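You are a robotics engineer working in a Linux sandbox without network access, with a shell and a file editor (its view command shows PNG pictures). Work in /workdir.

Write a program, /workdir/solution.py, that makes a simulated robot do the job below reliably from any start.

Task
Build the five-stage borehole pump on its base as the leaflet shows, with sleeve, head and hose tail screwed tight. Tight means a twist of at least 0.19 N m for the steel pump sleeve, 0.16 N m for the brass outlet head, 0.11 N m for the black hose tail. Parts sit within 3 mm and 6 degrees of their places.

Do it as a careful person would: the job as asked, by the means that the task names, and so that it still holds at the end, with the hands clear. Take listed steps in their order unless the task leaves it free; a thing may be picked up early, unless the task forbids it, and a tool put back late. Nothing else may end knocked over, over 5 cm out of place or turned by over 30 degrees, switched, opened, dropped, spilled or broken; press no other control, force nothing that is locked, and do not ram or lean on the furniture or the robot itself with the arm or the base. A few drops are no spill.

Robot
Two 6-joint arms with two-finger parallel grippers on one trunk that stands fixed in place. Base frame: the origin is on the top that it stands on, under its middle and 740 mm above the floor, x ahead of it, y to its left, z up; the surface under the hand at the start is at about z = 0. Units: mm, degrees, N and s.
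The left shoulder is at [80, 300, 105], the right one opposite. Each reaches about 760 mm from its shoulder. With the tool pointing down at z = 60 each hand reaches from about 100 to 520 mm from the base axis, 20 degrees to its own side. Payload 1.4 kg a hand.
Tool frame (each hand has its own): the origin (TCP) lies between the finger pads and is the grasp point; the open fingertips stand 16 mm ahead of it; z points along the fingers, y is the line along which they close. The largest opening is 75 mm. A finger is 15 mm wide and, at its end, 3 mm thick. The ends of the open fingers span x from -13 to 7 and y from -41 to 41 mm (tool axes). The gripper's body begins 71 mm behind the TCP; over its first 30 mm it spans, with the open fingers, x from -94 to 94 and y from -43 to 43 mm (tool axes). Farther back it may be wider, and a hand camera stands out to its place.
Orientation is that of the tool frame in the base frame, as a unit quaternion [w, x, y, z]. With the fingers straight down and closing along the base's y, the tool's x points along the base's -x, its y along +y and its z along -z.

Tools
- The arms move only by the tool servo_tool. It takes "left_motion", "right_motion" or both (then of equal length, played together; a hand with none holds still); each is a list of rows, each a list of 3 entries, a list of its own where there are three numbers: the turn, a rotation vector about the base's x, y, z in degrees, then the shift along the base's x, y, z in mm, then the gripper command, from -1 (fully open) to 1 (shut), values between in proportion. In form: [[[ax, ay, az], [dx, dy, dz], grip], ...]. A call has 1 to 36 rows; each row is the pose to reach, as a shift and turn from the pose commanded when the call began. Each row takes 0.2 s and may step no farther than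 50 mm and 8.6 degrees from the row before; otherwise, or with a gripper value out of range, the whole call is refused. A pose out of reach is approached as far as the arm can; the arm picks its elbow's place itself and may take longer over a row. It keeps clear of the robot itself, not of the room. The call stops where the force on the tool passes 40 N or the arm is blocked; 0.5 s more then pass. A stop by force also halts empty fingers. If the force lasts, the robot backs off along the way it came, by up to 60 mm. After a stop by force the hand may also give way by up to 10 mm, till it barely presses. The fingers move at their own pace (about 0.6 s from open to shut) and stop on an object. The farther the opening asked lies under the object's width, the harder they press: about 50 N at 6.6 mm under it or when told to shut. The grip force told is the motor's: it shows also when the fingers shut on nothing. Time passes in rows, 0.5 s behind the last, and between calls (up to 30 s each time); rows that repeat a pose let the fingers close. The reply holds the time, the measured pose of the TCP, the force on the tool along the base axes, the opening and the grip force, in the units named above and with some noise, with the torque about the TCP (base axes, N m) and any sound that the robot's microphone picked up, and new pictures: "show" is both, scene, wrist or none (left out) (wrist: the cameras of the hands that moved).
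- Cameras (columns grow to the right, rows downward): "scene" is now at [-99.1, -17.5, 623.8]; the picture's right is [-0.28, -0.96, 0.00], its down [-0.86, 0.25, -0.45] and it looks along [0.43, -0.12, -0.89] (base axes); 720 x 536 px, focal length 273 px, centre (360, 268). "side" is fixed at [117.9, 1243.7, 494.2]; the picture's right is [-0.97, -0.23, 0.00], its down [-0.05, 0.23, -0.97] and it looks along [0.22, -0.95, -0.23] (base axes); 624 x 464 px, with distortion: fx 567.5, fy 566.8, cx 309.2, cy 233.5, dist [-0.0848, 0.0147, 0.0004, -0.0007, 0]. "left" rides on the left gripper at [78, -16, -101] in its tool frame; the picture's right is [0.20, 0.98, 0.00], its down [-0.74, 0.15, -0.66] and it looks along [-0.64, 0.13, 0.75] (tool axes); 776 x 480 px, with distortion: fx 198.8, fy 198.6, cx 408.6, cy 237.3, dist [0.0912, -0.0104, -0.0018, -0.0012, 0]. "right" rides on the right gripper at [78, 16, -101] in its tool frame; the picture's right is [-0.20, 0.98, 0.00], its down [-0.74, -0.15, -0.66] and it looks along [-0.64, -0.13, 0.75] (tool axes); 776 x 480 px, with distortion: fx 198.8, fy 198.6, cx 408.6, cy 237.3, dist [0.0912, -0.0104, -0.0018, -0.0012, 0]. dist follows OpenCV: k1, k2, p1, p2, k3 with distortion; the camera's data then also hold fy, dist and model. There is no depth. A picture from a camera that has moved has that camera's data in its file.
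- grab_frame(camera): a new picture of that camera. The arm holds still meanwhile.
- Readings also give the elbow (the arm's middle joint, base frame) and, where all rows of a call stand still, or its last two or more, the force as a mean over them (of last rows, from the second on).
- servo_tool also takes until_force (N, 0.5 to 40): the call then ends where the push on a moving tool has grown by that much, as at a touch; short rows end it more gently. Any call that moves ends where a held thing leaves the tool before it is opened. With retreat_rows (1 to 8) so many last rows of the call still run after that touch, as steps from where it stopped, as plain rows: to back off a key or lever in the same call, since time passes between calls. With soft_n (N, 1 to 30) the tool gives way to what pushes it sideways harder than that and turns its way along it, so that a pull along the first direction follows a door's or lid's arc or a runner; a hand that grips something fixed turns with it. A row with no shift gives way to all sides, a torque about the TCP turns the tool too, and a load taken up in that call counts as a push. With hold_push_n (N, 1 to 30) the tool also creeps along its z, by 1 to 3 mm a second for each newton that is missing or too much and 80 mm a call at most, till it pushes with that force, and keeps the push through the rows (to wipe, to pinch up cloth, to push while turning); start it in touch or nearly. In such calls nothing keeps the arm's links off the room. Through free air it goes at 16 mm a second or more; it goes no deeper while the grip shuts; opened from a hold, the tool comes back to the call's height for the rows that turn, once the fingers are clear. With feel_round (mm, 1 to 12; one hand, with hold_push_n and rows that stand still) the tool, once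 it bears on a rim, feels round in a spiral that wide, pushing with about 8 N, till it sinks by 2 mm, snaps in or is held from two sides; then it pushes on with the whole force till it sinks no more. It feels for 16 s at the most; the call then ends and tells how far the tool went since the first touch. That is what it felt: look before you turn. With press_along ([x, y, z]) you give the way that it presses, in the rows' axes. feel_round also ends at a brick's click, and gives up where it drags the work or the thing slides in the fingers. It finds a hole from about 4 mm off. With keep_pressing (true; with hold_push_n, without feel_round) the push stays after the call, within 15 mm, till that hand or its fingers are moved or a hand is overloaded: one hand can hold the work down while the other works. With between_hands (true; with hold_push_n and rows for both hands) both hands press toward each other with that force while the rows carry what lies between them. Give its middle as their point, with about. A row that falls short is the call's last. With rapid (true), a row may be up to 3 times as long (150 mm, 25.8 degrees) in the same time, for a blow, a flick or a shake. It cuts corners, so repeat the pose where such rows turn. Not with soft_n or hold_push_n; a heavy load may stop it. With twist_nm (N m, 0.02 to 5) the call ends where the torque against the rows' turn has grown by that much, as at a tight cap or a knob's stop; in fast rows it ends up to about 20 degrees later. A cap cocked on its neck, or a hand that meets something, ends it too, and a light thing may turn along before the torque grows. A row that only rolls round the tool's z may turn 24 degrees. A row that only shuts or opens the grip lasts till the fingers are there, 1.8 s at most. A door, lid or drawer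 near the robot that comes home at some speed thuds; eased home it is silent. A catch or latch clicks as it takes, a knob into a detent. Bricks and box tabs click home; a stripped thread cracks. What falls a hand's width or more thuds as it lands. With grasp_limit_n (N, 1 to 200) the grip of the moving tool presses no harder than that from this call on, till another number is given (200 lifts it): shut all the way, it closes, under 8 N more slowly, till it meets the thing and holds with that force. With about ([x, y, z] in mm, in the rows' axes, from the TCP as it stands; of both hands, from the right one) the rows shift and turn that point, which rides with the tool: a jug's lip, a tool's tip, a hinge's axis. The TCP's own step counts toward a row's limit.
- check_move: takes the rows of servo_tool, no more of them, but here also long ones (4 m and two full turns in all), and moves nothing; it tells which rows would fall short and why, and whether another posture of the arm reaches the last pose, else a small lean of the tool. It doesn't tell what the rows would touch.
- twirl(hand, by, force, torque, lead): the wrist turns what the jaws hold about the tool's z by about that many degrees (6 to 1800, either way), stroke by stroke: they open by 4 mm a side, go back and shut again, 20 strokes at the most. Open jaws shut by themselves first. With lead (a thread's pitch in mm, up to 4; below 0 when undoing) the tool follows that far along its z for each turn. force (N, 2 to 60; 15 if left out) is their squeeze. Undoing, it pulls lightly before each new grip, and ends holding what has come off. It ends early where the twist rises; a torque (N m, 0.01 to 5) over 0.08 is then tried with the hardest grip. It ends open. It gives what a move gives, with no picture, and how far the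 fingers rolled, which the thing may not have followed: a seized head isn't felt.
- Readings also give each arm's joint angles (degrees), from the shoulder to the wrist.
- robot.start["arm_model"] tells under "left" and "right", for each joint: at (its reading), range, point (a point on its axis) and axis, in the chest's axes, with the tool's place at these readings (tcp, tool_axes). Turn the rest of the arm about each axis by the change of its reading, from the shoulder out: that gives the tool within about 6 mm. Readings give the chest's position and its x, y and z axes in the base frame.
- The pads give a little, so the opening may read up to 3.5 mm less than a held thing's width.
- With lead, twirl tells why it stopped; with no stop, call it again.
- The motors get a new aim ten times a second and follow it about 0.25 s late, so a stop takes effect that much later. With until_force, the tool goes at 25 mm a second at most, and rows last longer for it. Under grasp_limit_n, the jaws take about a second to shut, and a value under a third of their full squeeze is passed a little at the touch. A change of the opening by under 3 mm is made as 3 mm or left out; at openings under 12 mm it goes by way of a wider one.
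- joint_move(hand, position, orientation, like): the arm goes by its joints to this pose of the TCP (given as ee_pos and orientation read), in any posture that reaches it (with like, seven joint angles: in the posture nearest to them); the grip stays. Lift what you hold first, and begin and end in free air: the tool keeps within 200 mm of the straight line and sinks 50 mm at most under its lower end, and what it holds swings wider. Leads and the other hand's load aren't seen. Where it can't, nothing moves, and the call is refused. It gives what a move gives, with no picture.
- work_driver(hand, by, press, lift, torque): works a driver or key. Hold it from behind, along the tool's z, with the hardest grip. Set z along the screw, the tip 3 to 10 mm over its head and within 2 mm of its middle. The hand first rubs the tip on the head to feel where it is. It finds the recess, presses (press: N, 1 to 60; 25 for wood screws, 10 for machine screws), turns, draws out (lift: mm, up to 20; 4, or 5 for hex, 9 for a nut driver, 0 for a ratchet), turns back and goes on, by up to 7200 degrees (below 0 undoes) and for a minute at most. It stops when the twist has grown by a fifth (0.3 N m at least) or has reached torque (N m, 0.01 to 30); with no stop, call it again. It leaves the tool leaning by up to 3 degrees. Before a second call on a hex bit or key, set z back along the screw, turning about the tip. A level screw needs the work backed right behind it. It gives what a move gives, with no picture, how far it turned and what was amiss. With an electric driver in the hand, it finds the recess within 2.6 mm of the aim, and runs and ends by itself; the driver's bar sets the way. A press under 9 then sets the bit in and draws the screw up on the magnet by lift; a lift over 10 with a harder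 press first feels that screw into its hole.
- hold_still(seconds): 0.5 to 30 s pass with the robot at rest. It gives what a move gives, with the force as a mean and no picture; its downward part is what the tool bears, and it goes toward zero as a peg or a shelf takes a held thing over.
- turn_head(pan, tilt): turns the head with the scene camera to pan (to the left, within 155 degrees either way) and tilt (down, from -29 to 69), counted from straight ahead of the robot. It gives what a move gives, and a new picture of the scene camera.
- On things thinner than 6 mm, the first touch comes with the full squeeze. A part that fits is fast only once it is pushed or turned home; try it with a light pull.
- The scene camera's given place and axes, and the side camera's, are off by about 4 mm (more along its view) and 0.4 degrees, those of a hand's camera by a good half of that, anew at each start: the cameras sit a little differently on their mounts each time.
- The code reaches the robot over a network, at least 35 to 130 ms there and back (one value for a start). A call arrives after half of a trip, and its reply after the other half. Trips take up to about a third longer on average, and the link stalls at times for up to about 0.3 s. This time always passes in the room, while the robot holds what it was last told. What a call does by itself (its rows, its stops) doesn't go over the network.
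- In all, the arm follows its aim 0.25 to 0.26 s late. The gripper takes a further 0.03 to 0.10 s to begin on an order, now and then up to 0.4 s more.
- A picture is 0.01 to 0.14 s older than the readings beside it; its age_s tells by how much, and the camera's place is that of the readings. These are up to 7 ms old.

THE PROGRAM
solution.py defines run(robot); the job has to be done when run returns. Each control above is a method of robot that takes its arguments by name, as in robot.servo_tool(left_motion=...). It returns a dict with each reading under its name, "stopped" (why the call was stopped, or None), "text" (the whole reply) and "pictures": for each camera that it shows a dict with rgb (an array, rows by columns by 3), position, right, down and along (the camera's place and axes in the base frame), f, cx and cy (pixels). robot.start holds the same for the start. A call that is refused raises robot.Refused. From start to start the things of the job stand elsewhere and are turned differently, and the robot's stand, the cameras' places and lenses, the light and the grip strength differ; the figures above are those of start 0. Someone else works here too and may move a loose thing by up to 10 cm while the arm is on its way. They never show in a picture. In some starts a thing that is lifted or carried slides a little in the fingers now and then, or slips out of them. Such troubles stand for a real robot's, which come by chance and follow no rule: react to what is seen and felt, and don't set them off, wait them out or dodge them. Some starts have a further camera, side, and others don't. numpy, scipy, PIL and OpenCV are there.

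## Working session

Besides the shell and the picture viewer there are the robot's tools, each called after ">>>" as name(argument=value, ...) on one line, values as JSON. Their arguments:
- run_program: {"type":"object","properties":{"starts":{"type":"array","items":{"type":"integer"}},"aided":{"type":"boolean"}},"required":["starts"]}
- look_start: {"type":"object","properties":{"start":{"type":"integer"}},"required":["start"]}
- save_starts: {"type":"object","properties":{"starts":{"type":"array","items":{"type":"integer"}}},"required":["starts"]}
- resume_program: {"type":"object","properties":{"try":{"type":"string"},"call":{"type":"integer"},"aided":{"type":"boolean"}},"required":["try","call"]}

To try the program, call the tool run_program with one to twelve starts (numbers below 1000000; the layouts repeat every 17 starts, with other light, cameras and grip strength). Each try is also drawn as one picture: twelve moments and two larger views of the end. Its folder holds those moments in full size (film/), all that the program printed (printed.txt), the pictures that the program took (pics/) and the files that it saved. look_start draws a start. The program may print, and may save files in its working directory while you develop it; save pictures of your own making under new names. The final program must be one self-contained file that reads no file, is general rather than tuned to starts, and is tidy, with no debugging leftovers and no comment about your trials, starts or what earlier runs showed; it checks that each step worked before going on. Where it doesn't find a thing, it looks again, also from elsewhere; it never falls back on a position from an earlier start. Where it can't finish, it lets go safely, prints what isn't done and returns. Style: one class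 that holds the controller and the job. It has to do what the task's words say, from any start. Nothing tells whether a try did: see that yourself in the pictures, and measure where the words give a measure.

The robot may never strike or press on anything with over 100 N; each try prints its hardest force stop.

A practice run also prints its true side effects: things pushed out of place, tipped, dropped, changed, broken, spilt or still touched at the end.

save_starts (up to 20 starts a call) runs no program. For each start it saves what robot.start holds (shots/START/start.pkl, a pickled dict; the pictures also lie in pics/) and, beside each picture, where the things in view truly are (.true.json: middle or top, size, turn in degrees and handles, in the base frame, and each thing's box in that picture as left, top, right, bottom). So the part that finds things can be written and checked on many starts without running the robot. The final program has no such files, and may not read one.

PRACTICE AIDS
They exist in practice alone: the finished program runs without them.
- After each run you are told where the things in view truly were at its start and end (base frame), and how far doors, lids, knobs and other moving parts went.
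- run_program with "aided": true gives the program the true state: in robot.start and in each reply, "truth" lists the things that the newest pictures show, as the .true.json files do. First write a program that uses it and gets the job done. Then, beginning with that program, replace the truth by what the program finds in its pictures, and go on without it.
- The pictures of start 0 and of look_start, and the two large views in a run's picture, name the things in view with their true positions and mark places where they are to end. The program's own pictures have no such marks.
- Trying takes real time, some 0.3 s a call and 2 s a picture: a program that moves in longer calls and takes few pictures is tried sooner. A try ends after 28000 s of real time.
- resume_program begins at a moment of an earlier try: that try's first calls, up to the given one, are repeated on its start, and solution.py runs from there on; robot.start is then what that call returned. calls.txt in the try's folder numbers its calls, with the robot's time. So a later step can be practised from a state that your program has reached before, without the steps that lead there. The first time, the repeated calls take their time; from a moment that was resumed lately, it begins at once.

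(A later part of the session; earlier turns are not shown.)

```bash
cd /workdir/dev; ls; wc -l src/*; cat mk.sh; cat ed.py
```

```text
__pycache__
ba.py
brief.sh
dbg.py
dims.py
dims2.py
e1.py
e2.py
e3.py
e4.py
e5.py
ed.py
kin.py
lib0.py
lst.py
m1.txt
m2.txt
mk.sh
mock.py
mont.py
old
show.py
sol.py
src
stack.py
t1.py
t10.py
t11.py
t12.py
t13.py
t14.py
t15.py
t16.py
t17.py
t18.py
t19.py
t2.py
t20.py
t21.py
t22.py
t23.py
t24.py
t25.py
t26.py
t27.py
t28.py
t29.py
t3.py
t30.py
t31.py
t32.py
t33.py
t4.py
t40.py
t41.py
t42.py
t43.py
t44.py
t45.py
t46.py
t47.py
t5.py
t50.py
t51.py
t52.py
t53.py
t54.py
t55.py
t56.py
t57.py
t58.py
t59.py
t6.py
t60.py
t61.py
t62.py
t63.py
t64.py
t65.py
t66.py
t67.py
t68.py
t69.py
t7.py
t70.py
t71.py
t8.py
t9.py
trail.py
trk.py
vis.py
x1.py
x10.py
x11.py
x12.py
x13.py
x14.py
x2.py
x20.py
x21.py
x3.py
x4.py
x5.py
x6.py
x7.py
x8.py
x9.py
  248 src/a_geometry.py
  312 src/b_vision.py
  155 src/c_arm.py
  629 src/d_job.py
  513 src/e_job.py
 1857 total
#!/bin/sh
# mk.sh [final | dev | EXPERIMENT.py]
cd /workdir/dev
cat src/a_*.py src/b_*.py src/c_*.py src/d_*.py src/e_*.py > sol.py
case "$1" in
 final) cp sol.py ../solution.py;;
 dev) cat sol.py trail.py > ../solution.py;;
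 "") ;;
 *) cat sol.py trail.py $1 > ../solution.py;;
esac
python3 -m py_compile sol.py ../solution.py
import glob
def sub(old,new,count=1):
    hits=[p for p in sorted(glob.glob('/workdir/dev/src/*.py')) if old in open(p).read()]
    assert len(hits)==1,(len(hits),old)
    s=open(hits[0]).read();assert s.count(old)==count,(s.count(old),old)
    open(hits[0],'w').write(s.replace(old,new))
```

```bash
cd /workdir/dev; cat src/a_geometry.py
```

```text
"""Builds the five-stage borehole pump with two arms, by model-based vision and gentle pushes."""
from contextlib import suppress
from functools import lru_cache
from itertools import islice, product
from types import SimpleNamespace

import cv2
import numpy as np
from scipy.optimize import least_squares
from scipy.spatial import cKDTree
from scipy.spatial.transform import Rotation

# ---------------------------------------------------------------- frames (mm, degrees)

UP = np.array([0.0, 0.0, 1.0])
inv = np.linalg.inv
norm = np.linalg.norm


def unit(vector):
    return vector / np.maximum(norm(vector, axis=-1, keepdims=True), 1e-9)


def rot(degrees):
    return cv2.Rodrigues(np.radians(np.asarray(degrees, float)))[0]


def rotvec(matrix):
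    return np.degrees(Rotation.from_matrix(matrix[:3, :3]).as_rotvec())


def pose(place=(0, 0, 0), axes=np.eye(3)):
    frame = np.eye(4)
    frame[:3, :3], frame[:3, 3] = axes, place
    return frame


def spun(degrees):
    return pose(axes=rot(UP * degrees))


def apply(frame, points):
    return np.asarray(points) @ frame[:3, :3].T + frame[:3, 3]


def nudged(frame, step):
    return pose(frame[:3, 3] + step[:3], rot(step[3:]) @ frame[:3, :3])


def offset(frame, start):
    """The shift and turn that nudge start onto frame."""
    return np.r_[frame[:3, 3] - start[:3, 3], rotvec(frame[:3, :3] @ start[:3, :3].T)]


def bearing(vector):
    return np.degrees(np.arctan2(vector[1], vector[0]))


def heading(degrees):
    return rot(UP * degrees)[:, 0]


def leaning(pitch):
    """Tool axes with the fingers down, tipped toward x by pitch."""
    return rot([0, -pitch, 0]) @ np.diag([-1.0, 1, -1])


def box(xs, ys, zs):
    return np.array([(x, y, z) for x in xs for y in ys for z in zs], float)


# ---------------------------------------------------------------- the parts

# Sections of the turned parts: radius, height, and whether that corner shows as an edge
# (1: always, 0: where it forms the silhouette, -1: never).
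PROFILES = {
    "base": ((0, 7.6, 0), (40, 7.6, 0), (40, 21.5, 0), (32, 21.6, 1), (32, 30.9, 1), (26, 30.9, 0),
             (26, 57.7, 0), (26.6, 57.7, 1), (26.6, 68.5, 0), (26.5, 70.4, 1), (0, 70.4, 0)),
    "shaft": ((0, 0, 0), (5.6, 0, 0), (5.6, 92.6, 0), (3.95, 94.6, 0), (3.95, 106.9, 1), (0, 106.9, 0)),
    "strainer": ((28.4, 0, 0), (30, 0, 1), (30, 30, 1), (28.2, 30, 1)),
    "impeller": ((5.8, 0, 0), (20, 0.8, 0), (21, 0.8, 1), (21, 8.6, 1), (10.7, 8.6, 1), (10.7, 4, 0), (8.5, 4, 0),
                 (8.5, 17.7, 1), (6.1, 18.8, 0), (5.4, 18.8, 0)),
    "diffuser": ((24.7, 0, 0), (27, 0, 1), (27, 17.5, 1), (25.4, 19, 0), (23.4, 19, 0), (23.4, 17, 0),
                 (11.5, 17, 0), (11.5, 19, 0), (9, 19, 1), (9, 12.7, 0), (24.5, 12.7, 0)),
    "spider": ((22.3, 0, -1), (27, 0, 1), (27, 10.7, 0), (26, 11.9, 0), (22, 11.9, 1)),
    "sleeve": ((28, 0, 1), (30, 0, 1), (30, 127, 1), (28, 127, 1)),
    "head": ((8, 0, 0), (25.9, 0, 0), (27.2, 1.3, 0), (27.2, 9.4, 0), (30, 9.4, 1), (30, 18.9, 1), (21.1, 27, 1),
             (16.7, 27, 0), (16.7, 37, 0), (15.7, 38, 0), (14.3, 38, 1), (14.3, 27, 0), (8, 27, 0)),
    "valve": ((0, 0, 0), (12, 0, 0), (12.9, 3.7, 1), (12.8, 5.7, 0), (5.9, 5.7, 0), (5.9, 24.6, 0), (4.6, 26, 0),
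              (0, 26, 0)),
    "tail": ((17, 0, 0), (21.1, 0, 1), (21.1, 11.8, 0), (19.9, 11.8, 0), (19.9, 14.6, 0), (10.5, 18.3, 0),
             (10.5, 22, 0), (12.1, 22, 0), (10.9, 30, 0), (12, 30, -1), (10.9, 38, 0), (12, 38, -1), (10.1, 46, 0),
             (7.8, 46, 0), (7.8, 14, 0), (17, 11, 0)),
}

# Brightness, redness and yellowness against the bench's wood: lowest, highest, share of the outline.
COLOURS = {
    "strainer": ((-1.0, -0.15, -0.18), (0.4, -0.03, -0.05), 0.55),
    "impeller": ((-2, 0.27, 0.3), (1, 0.8, 2.2), 0.8),
    "diffuser": ((-0.8, -0.25, -0.29), (0.25, -0.13, -0.17), 0.75),
    "diffuser, close up": ((-1.3, -0.25, -0.29), (0.25, -0.06, -0.09), 0.75),
    "spider": ((0.2, -0.2, -0.2), (1, -0.07, -0.06), 0.45),
    "sleeve": ((-0.7, -0.19, -0.21), (0.9, -0.04, -0.05), 0.65),
    "head": ((-1.1, -0.1, 0.2), (0.8, 0.22, 1.2), 0.75),
    "valve": ((-1.2, 0.55, -0.12), (0.3, 1.4, 0.25), 0.7),
    "tail": ((-1.8, -0.2, -0.25), (-0.55, -0.04, -0.08), 0.75),
    "wood": ((-0.6, -0.04, -0.04), (0.35, 0.04, 0.04), 1),
}

WEIGHTS = {"strainer": 0.5, "sleeve": 2.0, "head": 4.0}  # N

# The tilts, other than upright, at which a part can come to rest and look different.
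TILTS = {"strainer": (90,), "impeller": (90, 144, 180), "diffuser": (90, 180), "spider": (90,), "sleeve": (90,),
         "head": (90, 126, 180), "valve": (108,), "tail": (90, 108, 180)}

SHAFT_FOOT = 70.4
SHAFT_TOP = 177.3
BARE_BASE = (("base", 0), ("shaft", SHAFT_FOOT))


def height(kind):
    return max(z for _, z, _ in PROFILES[kind])


def radius(kind):
    return max(r for r, _, _ in PROFILES[kind])


def middle(kind, frame):
    return apply(frame, UP * height(kind) / 2)


def tilt_of(frame):
    return np.degrees(np.arccos(np.clip(frame[2, 2], -1, 1)))


def rims(kind, frame):
    turn = np.linspace(0, 2 * np.pi, 24, endpoint=False)
    return apply(frame, [np.c_[r * np.cos(turn), r * np.sin(turn), 0 * turn + z] for r, z, _ in PROFILES[kind]])


def resting(kind, spot, tilt=0, toward=0):
    """The frame of a part that touches the bench with its middle over the spot and its top tipped toward a bearing."""
    frame = pose(axes=rot(UP * toward) @ rot([0, tilt, 0])) @ pose(-UP * height(kind) / 2)
    return pose((*spot[:2], -rims(kind, frame)[..., 2].min())) @ frame


def lies(kind):
    """The tilts and bearings at which a part can lie; the sleeve looks the same from both ends."""
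    bearings = range(0, 180, 10) if kind == "sleeve" else range(0, 360, 15)
    return [(0, 0)] + [(tilt, toward) for tilt in TILTS[kind] for toward in (bearings if tilt < 180 else [0])]


@lru_cache(None)
def section(kind):
    """The part's section as a mask of 0.1 mm cells, a little shrunk."""
    corners = np.array(PROFILES[kind])[:, :2]
    grid = np.zeros((int(height(kind) * 10) + 41, int(radius(kind) * 10) + 21), np.uint8)
    cv2.fillPoly(grid, [np.round(corners * 10 + [0, 20]).astype(np.int32)], 1)
    return cv2.erode(grid, np.ones((5, 5), np.uint8))


def covered(kind, points, eye):
    """Which of the points the part hides from the eye, all in the part's frame."""
    grid = section(kind)
    ray = unit(eye - points)
    half = np.array([grid.shape[1], grid.shape[1], grid.shape[0] / 2]) / 10
    slabs = (np.array([-half, half])[:, None] + UP * (half[2] - 2) - points) / np.where(abs(ray) < 1e-6, 1e-6, ray)
    near = np.maximum(slabs.min(0).max(1), 0)
    far = np.minimum(slabs.max(0).min(1), norm(eye - points, axis=1))
    steps = (near[:, None] + (far - near)[:, None] * np.linspace(0, 1, 80) ** 1.3).astype(np.float32)
    x, y, z = (10 * points.T).astype(np.float32)[..., None] + steps * (10 * ray.T).astype(np.float32)[..., None]
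    return cv2.remap(grid, np.sqrt(x * x + y * y), z + 20, cv2.INTER_NEAREST).any(1) & (far > near)


def strokes(corners, spacing):
    """Points along a polyline, each followed by its tangent."""
    corners, rows = np.array(corners, float), []
    for first, last in zip(corners, corners[1:]):
        count = max(1, int(norm(last - first) / spacing))
        share = (np.arange(count)[:, None] + 0.5) / count
        rows.append(np.c_[first + share * (last - first), unit(last - first) + 0 * share])
    return np.vstack(rows)


def circle(centre, size, spacing, start=0.0):
    turn = start + np.linspace(0, 2 * np.pi, max(8, int(2 * np.pi * size / spacing)), endpoint=False)
    out = np.c_[np.cos(turn), np.sin(turn), 0 * turn]
    return np.c_[centre + size * out, np.cross(UP, out)]


def outline(kind, eye, spacing):
    """Points and tangents of a part's rims and flanks, as seen from the eye."""
    profile, rows = PROFILES[kind], []
    toward, away = np.arctan2(eye[1], eye[0]), max(np.hypot(eye[0], eye[1]), 1e-6)
    for (r, z, shows), (r2, z2, _) in zip(profile, profile[1:]):
        grazing = (r + (r2 - r) * (eye[2] - z) / (z2 - z)) / away if z2 - z > 2.5 and r > 0 else 2
        for side in (-1, 1) if abs(grazing) < 1 else ():
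            out = heading(np.degrees(toward + side * np.arccos(grazing)))
            rows.append(strokes([out * r + UP * z, out * r2 + UP * z2], spacing))
    corners = np.array(profile)[:, :2]
    for (r, z, shows), before, after in zip(profile, np.roll(corners, 1, 0), np.roll(corners, -1, 0)):
        (dr, dz), (dr2, dz2) = (r, z) - before, after - (r, z)
        if shows > 0 or shows == 0 and r > 0 and dr * dz2 > dz * dr2:
            ring = circle(UP * z, r, spacing, toward)
            out, up = ring[:, :2] @ eye[:2] / r - r, eye[2] - z
            rows.append(ring if shows else ring[(out * dz - up * dr) * (out * dz2 - up * dr2) < 0])
    if kind == "base":
        rows += plate_outline(eye, spacing)
    return np.vstack(rows)


def plate_outline(eye, spacing):
    """The base's square plate with its label and four washers."""
    label = [(-52, 37.2, 7.5), (-44.5, 37.2, 7.5), (-44.5, -37.2, 7.5), (-52, -37.2, 7.5)]
    rows = [strokes(label + label[:1], spacing)]
    square = np.array([(1, 1, 0), (-1, 1, 0), (-1, -1, 0), (1, -1, 0)])
    for first, last in zip(square, np.roll(square, -1, 0)):
        level = UP * (0 if (first + last) @ eye / 2 > 57.5 else 7.5)
        rows.append(strokes([first * 57.5 + level, last * 57.5 + level], spacing))
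        centre = first * 48 + UP * 8
        washer = circle(centre, 7.05, spacing)
        rows.append(washer[(washer[:, :2] - centre[:2]) @ unit((eye - centre)[:2]) > -2])
    return rows


def shape(shown, hiding=()):
    """An edge model of parts on one axis, each given as (kind, height of its foot)."""
    return SimpleNamespace(shown=tuple(shown), hiding=tuple(shown) + tuple(hiding), fixed=None)


def lone(kind):
    return shape([(kind, 0)])


def edges(model, view, frame):
    """The model's visible edge points and their tangents, in its own frame."""
    if model.fixed is not None:
        return model.fixed
    eye = apply(inv(frame), view.frame[:3, 3])
    spacing = 2 * norm(eye) / view.focal[0]
    rows = np.vstack([outline(kind, eye - UP * z, spacing) + [0, 0, z, 0, 0, 0] for kind, z in model.shown])
    seen = np.ones(len(rows), bool)
    for kind, z in model.hiding:
        seen &= ~covered(kind, rows[:, :3] - UP * z, eye - UP * z)
    return rows[seen]
```

```bash
cd /workdir/dev; cat src/c_arm.py
```

```text
# ---------------------------------------------------------------- the arms

FRICTION_LAG = np.array([0.36, 0.06, 0.97, 1.08, 0.75, 0.64])  # degrees that each unloaded joint trails its command
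STIFFNESS = np.radians([80, 80, 80, 10, 10, 10]) * 1000  # N mm a degree
PARKED = np.array([-15.0, -45, 100, 55, 90, 0])
PAD = np.array([1.0, 0, 8])  # where the pads take hold, in the tool frame
FULL_OPENING = 75.0

# A finger's outline as the hand's camera sees it: x, thickness, z.
FINGER_EDGE = np.array([(-30.7, 0.6, -16), (-15.2, -0.2, 2.1), (-3.9, -0.2, 14.2), (5.9, 0, 14.7),
                        (6.9, 2.3, 14.3), (7.05, 7.1, -12.8), (7.2, 12.05, -25.3)])
FINGER_KNEE = np.vstack([box([7.2], [0, 7.2], [-13]), box([-31], [0, 7.2], [-16])])
FINGER_BLOCKS = (np.vstack([box([7, -4], [0, 2.5], [14.7]), box([-15], [0], [2]), FINGER_KNEE]),
                 np.vstack([FINGER_KNEE, box([7.5, -45], [0, 24], [-50]), box([7.5, -94], [0, 24], [-62])]))
BODY_BLOCKS = (box([-94, -48, -2], [-68, -23, 23, 68], [-62, -100]), box([-74, -14], [-30, 30], [-100, -150, -200]))


def make_arm(name, start):
    model = start["arm_model"][name]
    chest = pose(start["chest position"], Rotation.from_matrix(np.transpose(start["chest axes"])).as_matrix())
    real = norm(model["axis"], axis=1) > 0.5
    tool = pose(model["tcp"], Rotation.from_matrix(np.transpose(model["tool_axes"])).as_matrix())
    arm = SimpleNamespace(name=name, real=real, zero=np.array(model["at"])[real], tool=chest @ tool,
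                          limits=np.array(model["range"])[real], points=apply(chest, np.array(model["point"])[real]),
                          axes=unit(np.array(model["axis"])[real]) @ chest[:3, :3].T,
                          offsets=np.zeros(6), shift=np.zeros(3), sights=[],
                          local=np.zeros(3), grip=-1.0, held=None)
    read_arm(arm, start)
    arm.aim = arm.joints.copy()
    arm.mount = inv(chain(arm, arm.joints)[0]) @ make_view(start["pictures"][name]).frame
    return arm


def read_arm(arm, reply):
    """Takes the joint angles from the tool's pose, which is told more finely than they are."""
    angles = np.array(reply[arm.name + "_joint angles"])[arm.real]
    axes = Rotation.from_quat(np.roll(reply[arm.name + "_orientation"], -1)).as_matrix()
    exact = solve(arm, pose(reply[arm.name + "_ee_pos"], axes), angles)
    arm.joints = angles if exact is None or abs(exact - angles).max() > 1 else exact
    arm.opening = reply[arm.name + "_opening"]
    arm.force, arm.moment = np.array(reply[arm.name + "_force"]), np.array(reply[arm.name + "_moment"])


def chain(arm, joints):
    """The tool's frame, and each joint's place and axis, by the arm's own model."""
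    frame, places, axes = np.eye(4), [], []
    for point, axis, turn in zip(arm.points, arm.axes, joints - arm.zero):
        places.append(frame[:3, :3] @ point + frame[:3, 3])
        axes.append(frame[:3, :3] @ axis)
        turned = rot(axis * turn)
        frame = frame @ pose(point - turned @ point, turned)
    return frame @ arm.tool, np.array(places), np.array(axes)


def solve(arm, target, joints):
    for _ in range(20):
        tool, places, axes = chain(arm, joints)
        error = np.r_[target[:3, 3] - tool[:3, 3], 200 * cv2.Rodrigues(target[:3, :3] @ tool[:3, :3].T)[0][:, 0]]
        if norm(error) < 0.03:
            return joints
        slopes = np.c_[np.cross(axes, tool[:3, 3] - places), 200 * axes].T
        step = np.degrees(np.linalg.solve(slopes.T @ slopes + 25 * np.eye(6), slopes.T @ error))
        joints = joints + step * min(1, 30 / abs(step).max())
    return None


def tool_at(arm, joints=None):
    """Where the tool truly is at these readings."""
    return pose(arm.shift + arm.local) @ chain(arm, (arm.joints if joints is None else joints) + arm.offsets)[0]


def joints_for(arm, target, near=None, margin=4.0):
    """The readings at which the tool is truly at the target, or None if it is out of reach."""
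    if near is None:
        wrist = apply(target, (-44, 0, -166)) - arm.points[0]
        if not 60 < norm(wrist[:2]) < 600:
            return None
        near = np.array([bearing(wrist) * np.sign(arm.axes[0][2]), 10, 100, 30, 90, 0])
    joints = solve(arm, pose(-arm.shift - arm.local) @ target, near + arm.offsets)
    if joints is None:
        return None
    joints = joints - arm.offsets
    inside = (joints > arm.limits[:, 0] + margin).all() and (joints < arm.limits[:, 1] - margin).all()
    return joints if inside and joints[2] > 20 + margin else None


def command_for(arm, joints, sense):
    """The command that leaves the joints here, after moving in that sense."""
    tool, places, axes = chain(arm, joints)
    lag = FRICTION_LAG + [0, 0.003 * norm((places[4] - places[1])[:2]), 0, 0, 0, 0]
    weight = WEIGHTS.get(arm.held.kind, 0) if arm.held else 0
    return joints + lag * sense + np.cross(axes, tool[:3, 3] - places)[:, 2] * weight / STIFFNESS


def calibrate(arm):
    """Fits the joints' offsets to where the hand's camera was found to be."""
    def misfit(guess):
        arm.offsets, arm.shift = guess[:6], np.r_[guess[6:], 0]
        errors = [root @ offset(seen, tool_at(arm, joints) @ arm.mount @ anchor)
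                  for joints, anchor, seen, root in arm.sights]
        return np.r_[np.concatenate(errors), guess / [1.5, 1.5, 1.5, 4, 4, 4, 10, 10]]

    misfit(least_squares(misfit, np.r_[arm.offsets, arm.shift[:2]], loss="soft_l1", f_scale=2).x)


def hand_blocks(arm, opening):
    """Convex blocks that make up the hand, in the tool frame; the camera and its stalk come last."""
    fingers = [block * [1, side, 1] + [0, side * opening / 2, 0] for block in FINGER_BLOCKS for side in (-1, 1)]
    camera = apply(arm.mount, box([-14, 14], [-14, 14], [-32, 4]))
    stalk = np.vstack([apply(arm.mount, box([-6, 6], [-6, 6], [-20])), box([-20], [-8, 8], [-135, -115])])
    return fingers + list(BODY_BLOCKS) + [camera, stalk]


def link_blocks(arm):
    """Blocks round the arm's foot and links, in the base frame."""
    places = chain(arm, arm.joints + arm.offsets)[1] + arm.shift
    ball = 48 * unit(box([-1, 0, 1], [-1, 0, 1], [-1, 0, 1]))
    foot = places[0] * [1, 1, 0]
    links = [np.vstack([first + ball, last + ball]) for first, last in zip(places, places[1:])]
    return links + [foot + box([-42, 42], [-105, 105], [0, 20])]


def arm_points(arm, joints, opening):
    """Points on the hand, on what it holds and on the links."""
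    tool, places, _ = chain(arm, joints + arm.offsets)
    points = [apply(tool, hand_points(arm, opening))]
    spine = [*np.linspace(places[2], places[3], 4), places[4]]
    points += [place + 45 * np.vstack([np.eye(3), -np.eye(3)]) for place in spine]
    if arm.held:
        points.append(rims(arm.held.kind, tool @ arm.held.frame)[:, ::3].reshape(-1, 3))
    return np.vstack(points) + arm.shift


def filled(block):
    """The block's corners and points between them."""
    return np.vstack([block[:, None] * share + block * (1 - share) for share in (0, 0.25, 0.5)]).reshape(-1, 3)


@lru_cache(None)
def sparse(corners):
    points = filled(np.reshape(corners, (-1, 3)))
    return np.vstack([np.reshape(corners, (-1, 3)), points[np.unique(points // 22, axis=0, return_index=True)[1]]])


def hand_points(arm, opening):
    return np.vstack([sparse(tuple(block.ravel())) for block in hand_blocks(arm, round(opening))])


def clearance(points, posts):
    """The least gap between the points and upright posts, given as x, y, radius, top."""
    beside = norm(points[:, None, :2] - posts[:, :2], axis=2) - posts[:, 2]
    above = points[:, 2:] - posts[:, 3]
    return np.where((beside > 0) & (above > 0), np.hypot(beside, above), np.maximum(beside, above)).min()
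```

```bash
cd /workdir/dev; sed -n 1,330p src/d_job.py
```

```text
# ---------------------------------------------------------------- the job

STAGE = 19.0
HEXAGON_TOP = 162.5
# The leaflet's steps: each part, and the height of its foot in the finished pump.
STEPS = ([("strainer", 31.0)]
         + [(kind, SHAFT_FOOT + STAGE * k) for k in range(5) for kind in ("impeller", "diffuser")]
         + [("spider", SHAFT_FOOT + 5 * STAGE), ("sleeve", 60.5), ("head", 180.0), ("valve", 206.5), ("tail", 207.0)])
SEATS = dict(STEPS)

# How each part is held for fitting: the pads' height on it, its width there, and the tool's pitches, best first.
GRIPS = {
    "strainer": (26, 60, (44, 38, 50, 30)),
    "impeller": (18, 16.5, (40, 34, 48, 28)),
    "diffuser": (14, 54, (42, 36, 48, 30)),
    "spider": (11, 54, (40, 34, 48, 28)),
    "sleeve": (62, 60, (60, 70, 80, 90, 100, 110)),
    "head": (22, 60, (44, 38, 52, 32)),
    "valve": (23, 12, (40, 34, 48)),
    "tail": (33, 23, (44, 36, 52)),
}
# The height at which a part that has fallen over is taken by its full width.
WAISTS = {"strainer": 15, "impeller": 4, "diffuser": 7, "spider": 5, "head": 14, "valve": 4, "tail": 7}
# The pads' heights and pitches at which a sleeve that is hemmed in can be taken by one end.
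SLEEVE_ENDS = ((105, 45), (105, 60), (105, 75), (22, 105), (22, 120), (22, 135))
# How each threaded part is turned: the pads' height, its width there, the squeeze (N), the twist asked for (N m).
THREADS = {"sleeve": (108, 60, 32, 0.19), "head": (21.5, 60, 32, 0.16), "tail": (13, 41, 40, 0.11)}
RUNS = {"sleeve": 5.0, "head": 4.0, "tail": 4.0}  # how far each sinks as it is screwed home
THREAD_TURNS = 3.0
HARDEST = 200  # lifts the limit on the squeeze
CLOSE_LOOK = 3.0  # the score of a part that a hand's camera has seen from near by
# Joint moves that lift the hand, as a way round what stands on the bench.
DETOURS = np.array([(0, 0, 0, 0, 0, 0), (0, -7, 0, 0, 0, 0), (0, -15, 0, 0, 0, 0), (0, -25, 20, 0, 0, 0),
                    (0, -28, 0, 0, 0, 0), (0, -45, 25, 0, 0, 0)], float)
SWINGS = (0, 30, -30, 60, -60, 80, -80, 120, -120, 95, -95, 108, -108)  # of the hand, from pointing outward
TRUNK = (0, 0, 55, 700)  # the robot's own, as a post: x, y, radius, top
BENCH = np.mgrid[100:600:10, -520:530:10, 0:1].transpose(1, 2, 3, 0)[:, :, 0].astype(float)


def hold(pads, pitch):
    """The tool's frame in the frame of the part that it holds."""
    return pose(UP * pads - leaning(pitch) @ PAD, leaning(pitch))


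def end_for_end(kind):
    return pose(UP * height(kind), rot([180, 0, 0]))


def squared(frame):
    """A held part's frame in the tool's, with its axis put midway between the pads and parallel to them."""
    axis = unit(frame[:3, 2] * [1, 0, 1])
    return pose(frame[:3, 3] * [1, 0, 1], np.c_[np.cross([0, 1, 0], axis), [0, 1, 0], axis])


def jaws(opening):
    return float(np.clip(1 - 2 * opening / FULL_OPENING, -1, 1))


def fallen(part):
    return part.kind != "sleeve" and tilt_of(part.frame) > 55


def spot_of(part):
    """The place on the bench under the part's middle."""
    return middle(part.kind, part.frame) * [1, 1, 0]


def apart(part, other):
    return norm(spot_of(part) - spot_of(other))


def grounded(part):
    """The part's frame, moved up or down till it touches the bench."""
    return pose(-UP * rims(part.kind, part.frame)[..., 2].min()) @ part.frame


def footprint(part):
    """Upright posts that enclose a loose part."""
    kind = part.kind
    count = 1 + int(np.ceil((height(kind) * norm(part.frame[:2, 2]) - 1) / 26))
    spots = apply(part.frame, UP * np.linspace(0, height(kind), count)[:, None])
    return [(*spot[:2], radius(kind) + 2, rims(kind, part.frame)[..., 2].max()) for spot in spots]


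def off_bench(points, hand):
    """Whether the hand's points, as placed, keep the fingertips and the bulk of the hand off the bench."""
    return points[:, 2].min() > 1 and points[hand[:, 2] < -30, 2].min() > 7


def fused(measures, frame, slack):
    """The shift and turn from a frame that best agree with some measures of it, each a frame and its weight."""
    weight, pull = np.diag(1 / np.array(slack) ** 2), np.zeros(6)
    for seen, trust in filter(None, measures):
        weight, pull = weight + trust, pull + trust @ offset(seen, frame)
    return np.linalg.solve(weight, pull)


class PumpBuilder:
    def __init__(self, robot):
        self.robot = robot
        self.arms = [make_arm(name, robot.start) for name in ("left", "right")]
        self.base = None
        self.built = list(BARE_BASE)  # what is known to sit on the pump, each with the height of its foot
        self.in_doubt = False  # the next part may be on the pump already
        self.reversed = False  # the sleeve has proved to be on upside down
        self.top_end = None  # which way the sleeve's top points on the bench, once that is known
        self.parts = []  # the loose parts on the bench
        self.backdrop, self.furniture = None, []  # the fixed things round the bench, in the scene picture and as posts
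        self.bare = np.zeros(BENCH.shape[:2])  # how far round each spot the bench shows bare
        self.dropped = set()  # kinds of part that may lie any way up
        self.misses = []  # where a part was expected and not seen
        self.failures = []  # joints from which a grasp failed

    # ------------------------------------------------------------ moving

    def call(self, tool, **arguments):
        try:
            return getattr(self.robot, tool)(**arguments)
        except self.robot.Refused as reason:
            raise RuntimeError(f"the robot refused: {reason}") from reason

    def play(self, commands, **options):
        """Sends each arm its list of joint commands as tool rows. False if the robot stopped early."""
        count = max(len(rows) for _, rows in commands)
        tracks = [np.array([arm.aim] + rows + rows[-1:] * (count - len(rows))) for arm, rows in commands]
        pieces = np.ones(count, int)
        for (arm, _), track in zip(commands, tracks):
            tools = [chain(arm, joints)[0] for joints in track]
            steps = np.array([offset(last, first) for first, last in zip(tools, tools[1:])])
            need = np.maximum(norm(steps[:, :3], axis=1) / 45, norm(steps[:, 3:], axis=1) / 7.8)
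            pieces = np.maximum(pieces, np.ceil(need).astype(int))
        tracks = [np.vstack([np.linspace(*ends, n + 1)[1:] for *ends, n in zip(track, track[1:], pieces)])
                  for track in tracks]
        return all(self.send([(arm, track[first:first + 36]) for (arm, _), track in zip(commands, tracks)], options)
                   for first in range(0, pieces.sum(), 36))

    def send(self, commands, options):
        """Makes one call of the servo, and checks that what the hands held is still there."""
        motions = {}
        for arm, rows in commands:
            steps = [offset(chain(arm, joints)[0], chain(arm, arm.aim)[0]) for joints in rows]
            motions[arm.name + "_motion"] = [[step[3:].tolist(), step[:3].tolist(), arm.grip] for step in steps]
        reply = self.call("servo_tool", **motions, **options)
        for arm in self.arms:
            read_arm(arm, reply)
        for arm, rows in commands:
            arm.aim = command_for(arm, arm.joints, 0) if reply["stopped"] else rows[-1]
        for arm in self.arms:
            if arm.held and arm.opening < arm.held.width - 4.5:
                self.dropped.add(arm.held.kind)
                self.in_doubt |= self.at_pump(tool_at(arm), 80)
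                arm.held = None
                raise RuntimeError("a part slipped out of the fingers")
        return not reply["stopped"]

    def drive(self, paths, pace=32.0, touching=False):
        """Moves arms through joint waypoints at pace mm a row, leading each joint by its friction.

        In free air, what an arm falls short by is learnt as its sag. False if an arm didn't get there.
        """
        commands, senses = [], []
        for arm, path in paths:
            rows, last, reached, sense = [], arm.joints, arm.joints, np.zeros(6)
            for goal in path:
                moves = abs(goal - reached) > 0.15
                sense = np.where(moves, np.sign(goal - reached), sense)
                reached = np.where(moves, goal, reached)
                step = offset(chain(arm, goal)[0], chain(arm, last)[0])
                count = int(max(norm(step[:3]), 5 * norm(step[3:]), 4 * abs(goal - last).max()) / pace) + 1
                shares = list(np.arange(1, count + 1) / count)
                if goal is path[-1] and pace > 12:
                    shares.insert(-1, 1 - 0.3 / count)
                rows += [command_for(arm, last + (goal - last) * share, sense) for share in shares]
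                last = goal
            commands.append((arm, rows + rows[-1:]))
            senses.append(sense)
        done = self.play(commands)
        for (arm, path), sense in zip(paths, senses) if done and not touching else ():
            miss = path[-1] - arm.joints
            if abs(miss).max() > 4:
                arm.aim, done = command_for(arm, arm.joints, 0), False
            else:
                arm.aim = arm.aim - (0.7 * miss - 0.5 * np.clip(miss, -0.35, 0.35)) * (sense != 0)
        return done

    def glide(self, arm, *targets, pace=16.0, touching=False):
        """Takes the tool along straight lines through the targets. False if it can't."""
        path, last, joints = [], tool_at(arm), arm.joints
        for target in targets:
            step = offset(target, last)
            count = int(max(norm(step[:3]) / 25, norm(step[3:]) / 8)) + 1
            for k in range(1, count + 1):
                joints = joints_for(arm, nudged(last, step * k / count), joints, margin=1.5)
                if joints is None:
                    return False
                path.append(joints)
            last = target
        return self.drive([(arm, path)], pace, touching)

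    def set_jaws(self, arm, opening, **options):
        """Eases the joints where they stand and moves the fingers."""
        arm.grip = jaws(opening)
        self.play([(arm, [command_for(arm, arm.joints, 0)] * (5 if options else 3))], **options)

    def posts(self, without=None):
        """Everything that stands on the bench, as upright posts."""
        posts = [TRUNK] + self.furniture
        for x, y, _ in (arm.points[0] + arm.shift for arm in self.arms):
            posts += [(x, y, 62, 165), (x, y - 70, 47, 70), (x, y + 70, 47, 70)]
        if self.base is not None:
            spot = self.base[:2, 3]
            posts += [(x, y, 19, 12) for x, y, _ in apply(self.base, box(*[[-44, -15, 15, 44]] * 2, [0]))]
            posts += [(*spot, 41, 32), (*spot, 33, SHAFT_FOOT)]
            posts += [(*spot, radius(kind) + 1, z + height(kind)) for kind, z in self.built[1:]]
        return np.array(posts + [post for part in self.parts if part is not without for post in footprint(part)])

    def other(self, arm):
        return self.arms[arm is self.arms[0]]

    def obstacles(self, arm, without=None):
        other = self.other(arm)
        return self.posts(without), cKDTree(arm_points(other, other.joints, FULL_OPENING))

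    def room(self, arm, joints, obstacles, opening=None):
        """The least gap round the arm at these joints."""
        points = arm_points(arm, joints, arm.opening if opening is None else opening)
        posts, other = obstacles
        between = other.query(points, distance_upper_bound=90)[0].min()
        return min(clearance(points, posts), points[:, 2].min() + 15, between - 25)

    def route(self, arm, goal):
        """The shortest of a few ways to the goal that keeps clear of everything."""
        obstacles, start = self.obstacles(arm), arm.joints
        enough = min(22, self.room(arm, start, obstacles) - 1, self.room(arm, goal, obstacles) - 1)
        ways = [[start, start + out, goal + back, goal] for out in DETOURS for back in DETOURS]
        ways = [np.clip(way, arm.limits[:, 0] + 1, arm.limits[:, 1] - 1) for way in ways]
        widest, path = -np.inf, []
        for way in sorted(ways, key=lambda way: norm(np.diff(way, axis=0), axis=1).sum()):
            legs = [(first, last) for first, last in zip(way, way[1:]) if abs(last - first).max() > 0]
            least = np.inf
            for first, last in legs:
                for joints in np.linspace(first, last, int(abs(last - first).max() / 3) + 2)[1:]:
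                    least = min(least, self.room(arm, joints, obstacles))
                    if least <= widest:
                        break
            if least > widest:
                widest, path = least, [last for _, last in legs]
            if least >= enough:
                break
        return path or [goal]

    def travel(self, arm, goal):
        """Moves to the goal, going on once more if the arm falls short. False if it doesn't get there."""
        return any(self.drive([(arm, self.route(arm, goal))]) for _ in range(2))

    def park(self, *arms):
        for arm in arms or sorted(self.arms, key=lambda arm: abs(arm.joints - PARKED).max()):
            if abs(arm.joints - PARKED).max() > 4:
                self.travel(arm, PARKED)

    # ------------------------------------------------------------ looking

    def look(self, arm=None):
        """A new picture of a hand's camera or the scene's, with the robot masked out."""
        name = arm.name if arm else "scene"
        picture = self.call("grab_frame", camera=name)["pictures"][name]
        view = make_view(picture, tool_at(arm) @ arm.mount if arm else None)
        for other in self.arms:
            blocks = [apply(tool_at(other), filled(block)) for block in hand_blocks(other, other.opening)]
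            for block in blocks[:-2] if other is arm else blocks + link_blocks(other):
                paint(view.hidden, view, block, 2)
        return view

    def find_fingers(self, arm):
        """Corrects the camera's mount by where it sees the fingers."""
        view = self.look(arm)
        view.frame, view.hidden = arm.mount, 0 * view.hidden
        sides = [strokes(FINGER_EDGE * [1, side, 1] + [0, side * arm.opening / 2, 0], 1.2) for side in (-1, 1)]
        found = find(view, SimpleNamespace(fixed=np.vstack(sides)), np.eye(4), [2.5, 2.5, 2.5, 0.05, 0.05, 0.05])
        if found.score > 0.5:
            arm.mount = inv(found.frame) @ arm.mount

    def facing(self, arm):
        return bearing(self.base[:3, 3] - arm.points[0])

    def nearest_first(self, spot):
        return sorted(self.arms, key=lambda arm: norm(arm.points[0] - spot))

    def peer(self, arm, spot, back, level, pitch, swing=0, enough=25):
        """Takes the hand to where its camera sees the spot, if it can stand there with enough room."""
        toward, obstacles = bearing(spot - arm.points[0]) + swing, self.obstacles(arm)
        for more in (0, 8, 16):
            axes = rot(UP * toward) @ leaning(pitch + more)
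            joints = joints_for(arm, pose(spot - back * heading(toward) + UP * level, axes))
            if joints is not None and self.room(arm, joints, obstacles) > enough:
                return self.travel(arm, joints)
        return False

    def learn_arm(self, arm):
        """Looks at the base from several poses, to find how far the arm's joints are off their readings."""
        looks = [(150, 170, 30, 0), (80, 130, 42, -35), (80, 130, 42, 35), (200, 75, 30, 0), (70, 110, 55, 0),
                 (75, 195, 32, 0), (170, 200, 30, 25), (170, 200, 30, -25), (110, 200, 35, 0)]
        anchor, model = self.base @ pose(UP * 50), shape([(kind, z - 50) for kind, z in BARE_BASE])
        for look in looks:
            if len(arm.sights) >= 6 or not self.peer(arm, self.base[:3, 3], *look, enough=20 if arm.sights else 45):
                continue
            view = self.look(arm)
            for part in self.parts:
                paint_part(view.hidden, view, part.kind, part.frame)
            if len(arm.sights) < 2:
                found = find(view, model, anchor, [18, 18, 18, 5, 5, 5], box(*[[-5, 0, 5]] * 3), 12)
            else:
                found = find(view, model, anchor, [6, 6, 6, 2, 2, 2], tries=8)
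            if found.score > 0.44:
                spread = inv(found.weight) + np.diag([1, 1, 1, 0.3, 0.3, 0.3]) ** 2
                root = np.linalg.cholesky(inv(spread)).T
                arm.sights.append((arm.joints, inv(view.frame) @ found.frame, anchor, root))
                calibrate(arm)
        self.park(arm)

    def remaining(self):
        return STEPS[len(self.built) - len(BARE_BASE):]

    def loose(self, kind):
        return [part for part in self.parts if part.kind == kind]

    def forget(self, part):
        self.parts = [other for other in self.parts if other is not part]

    def belief(self, part):
```

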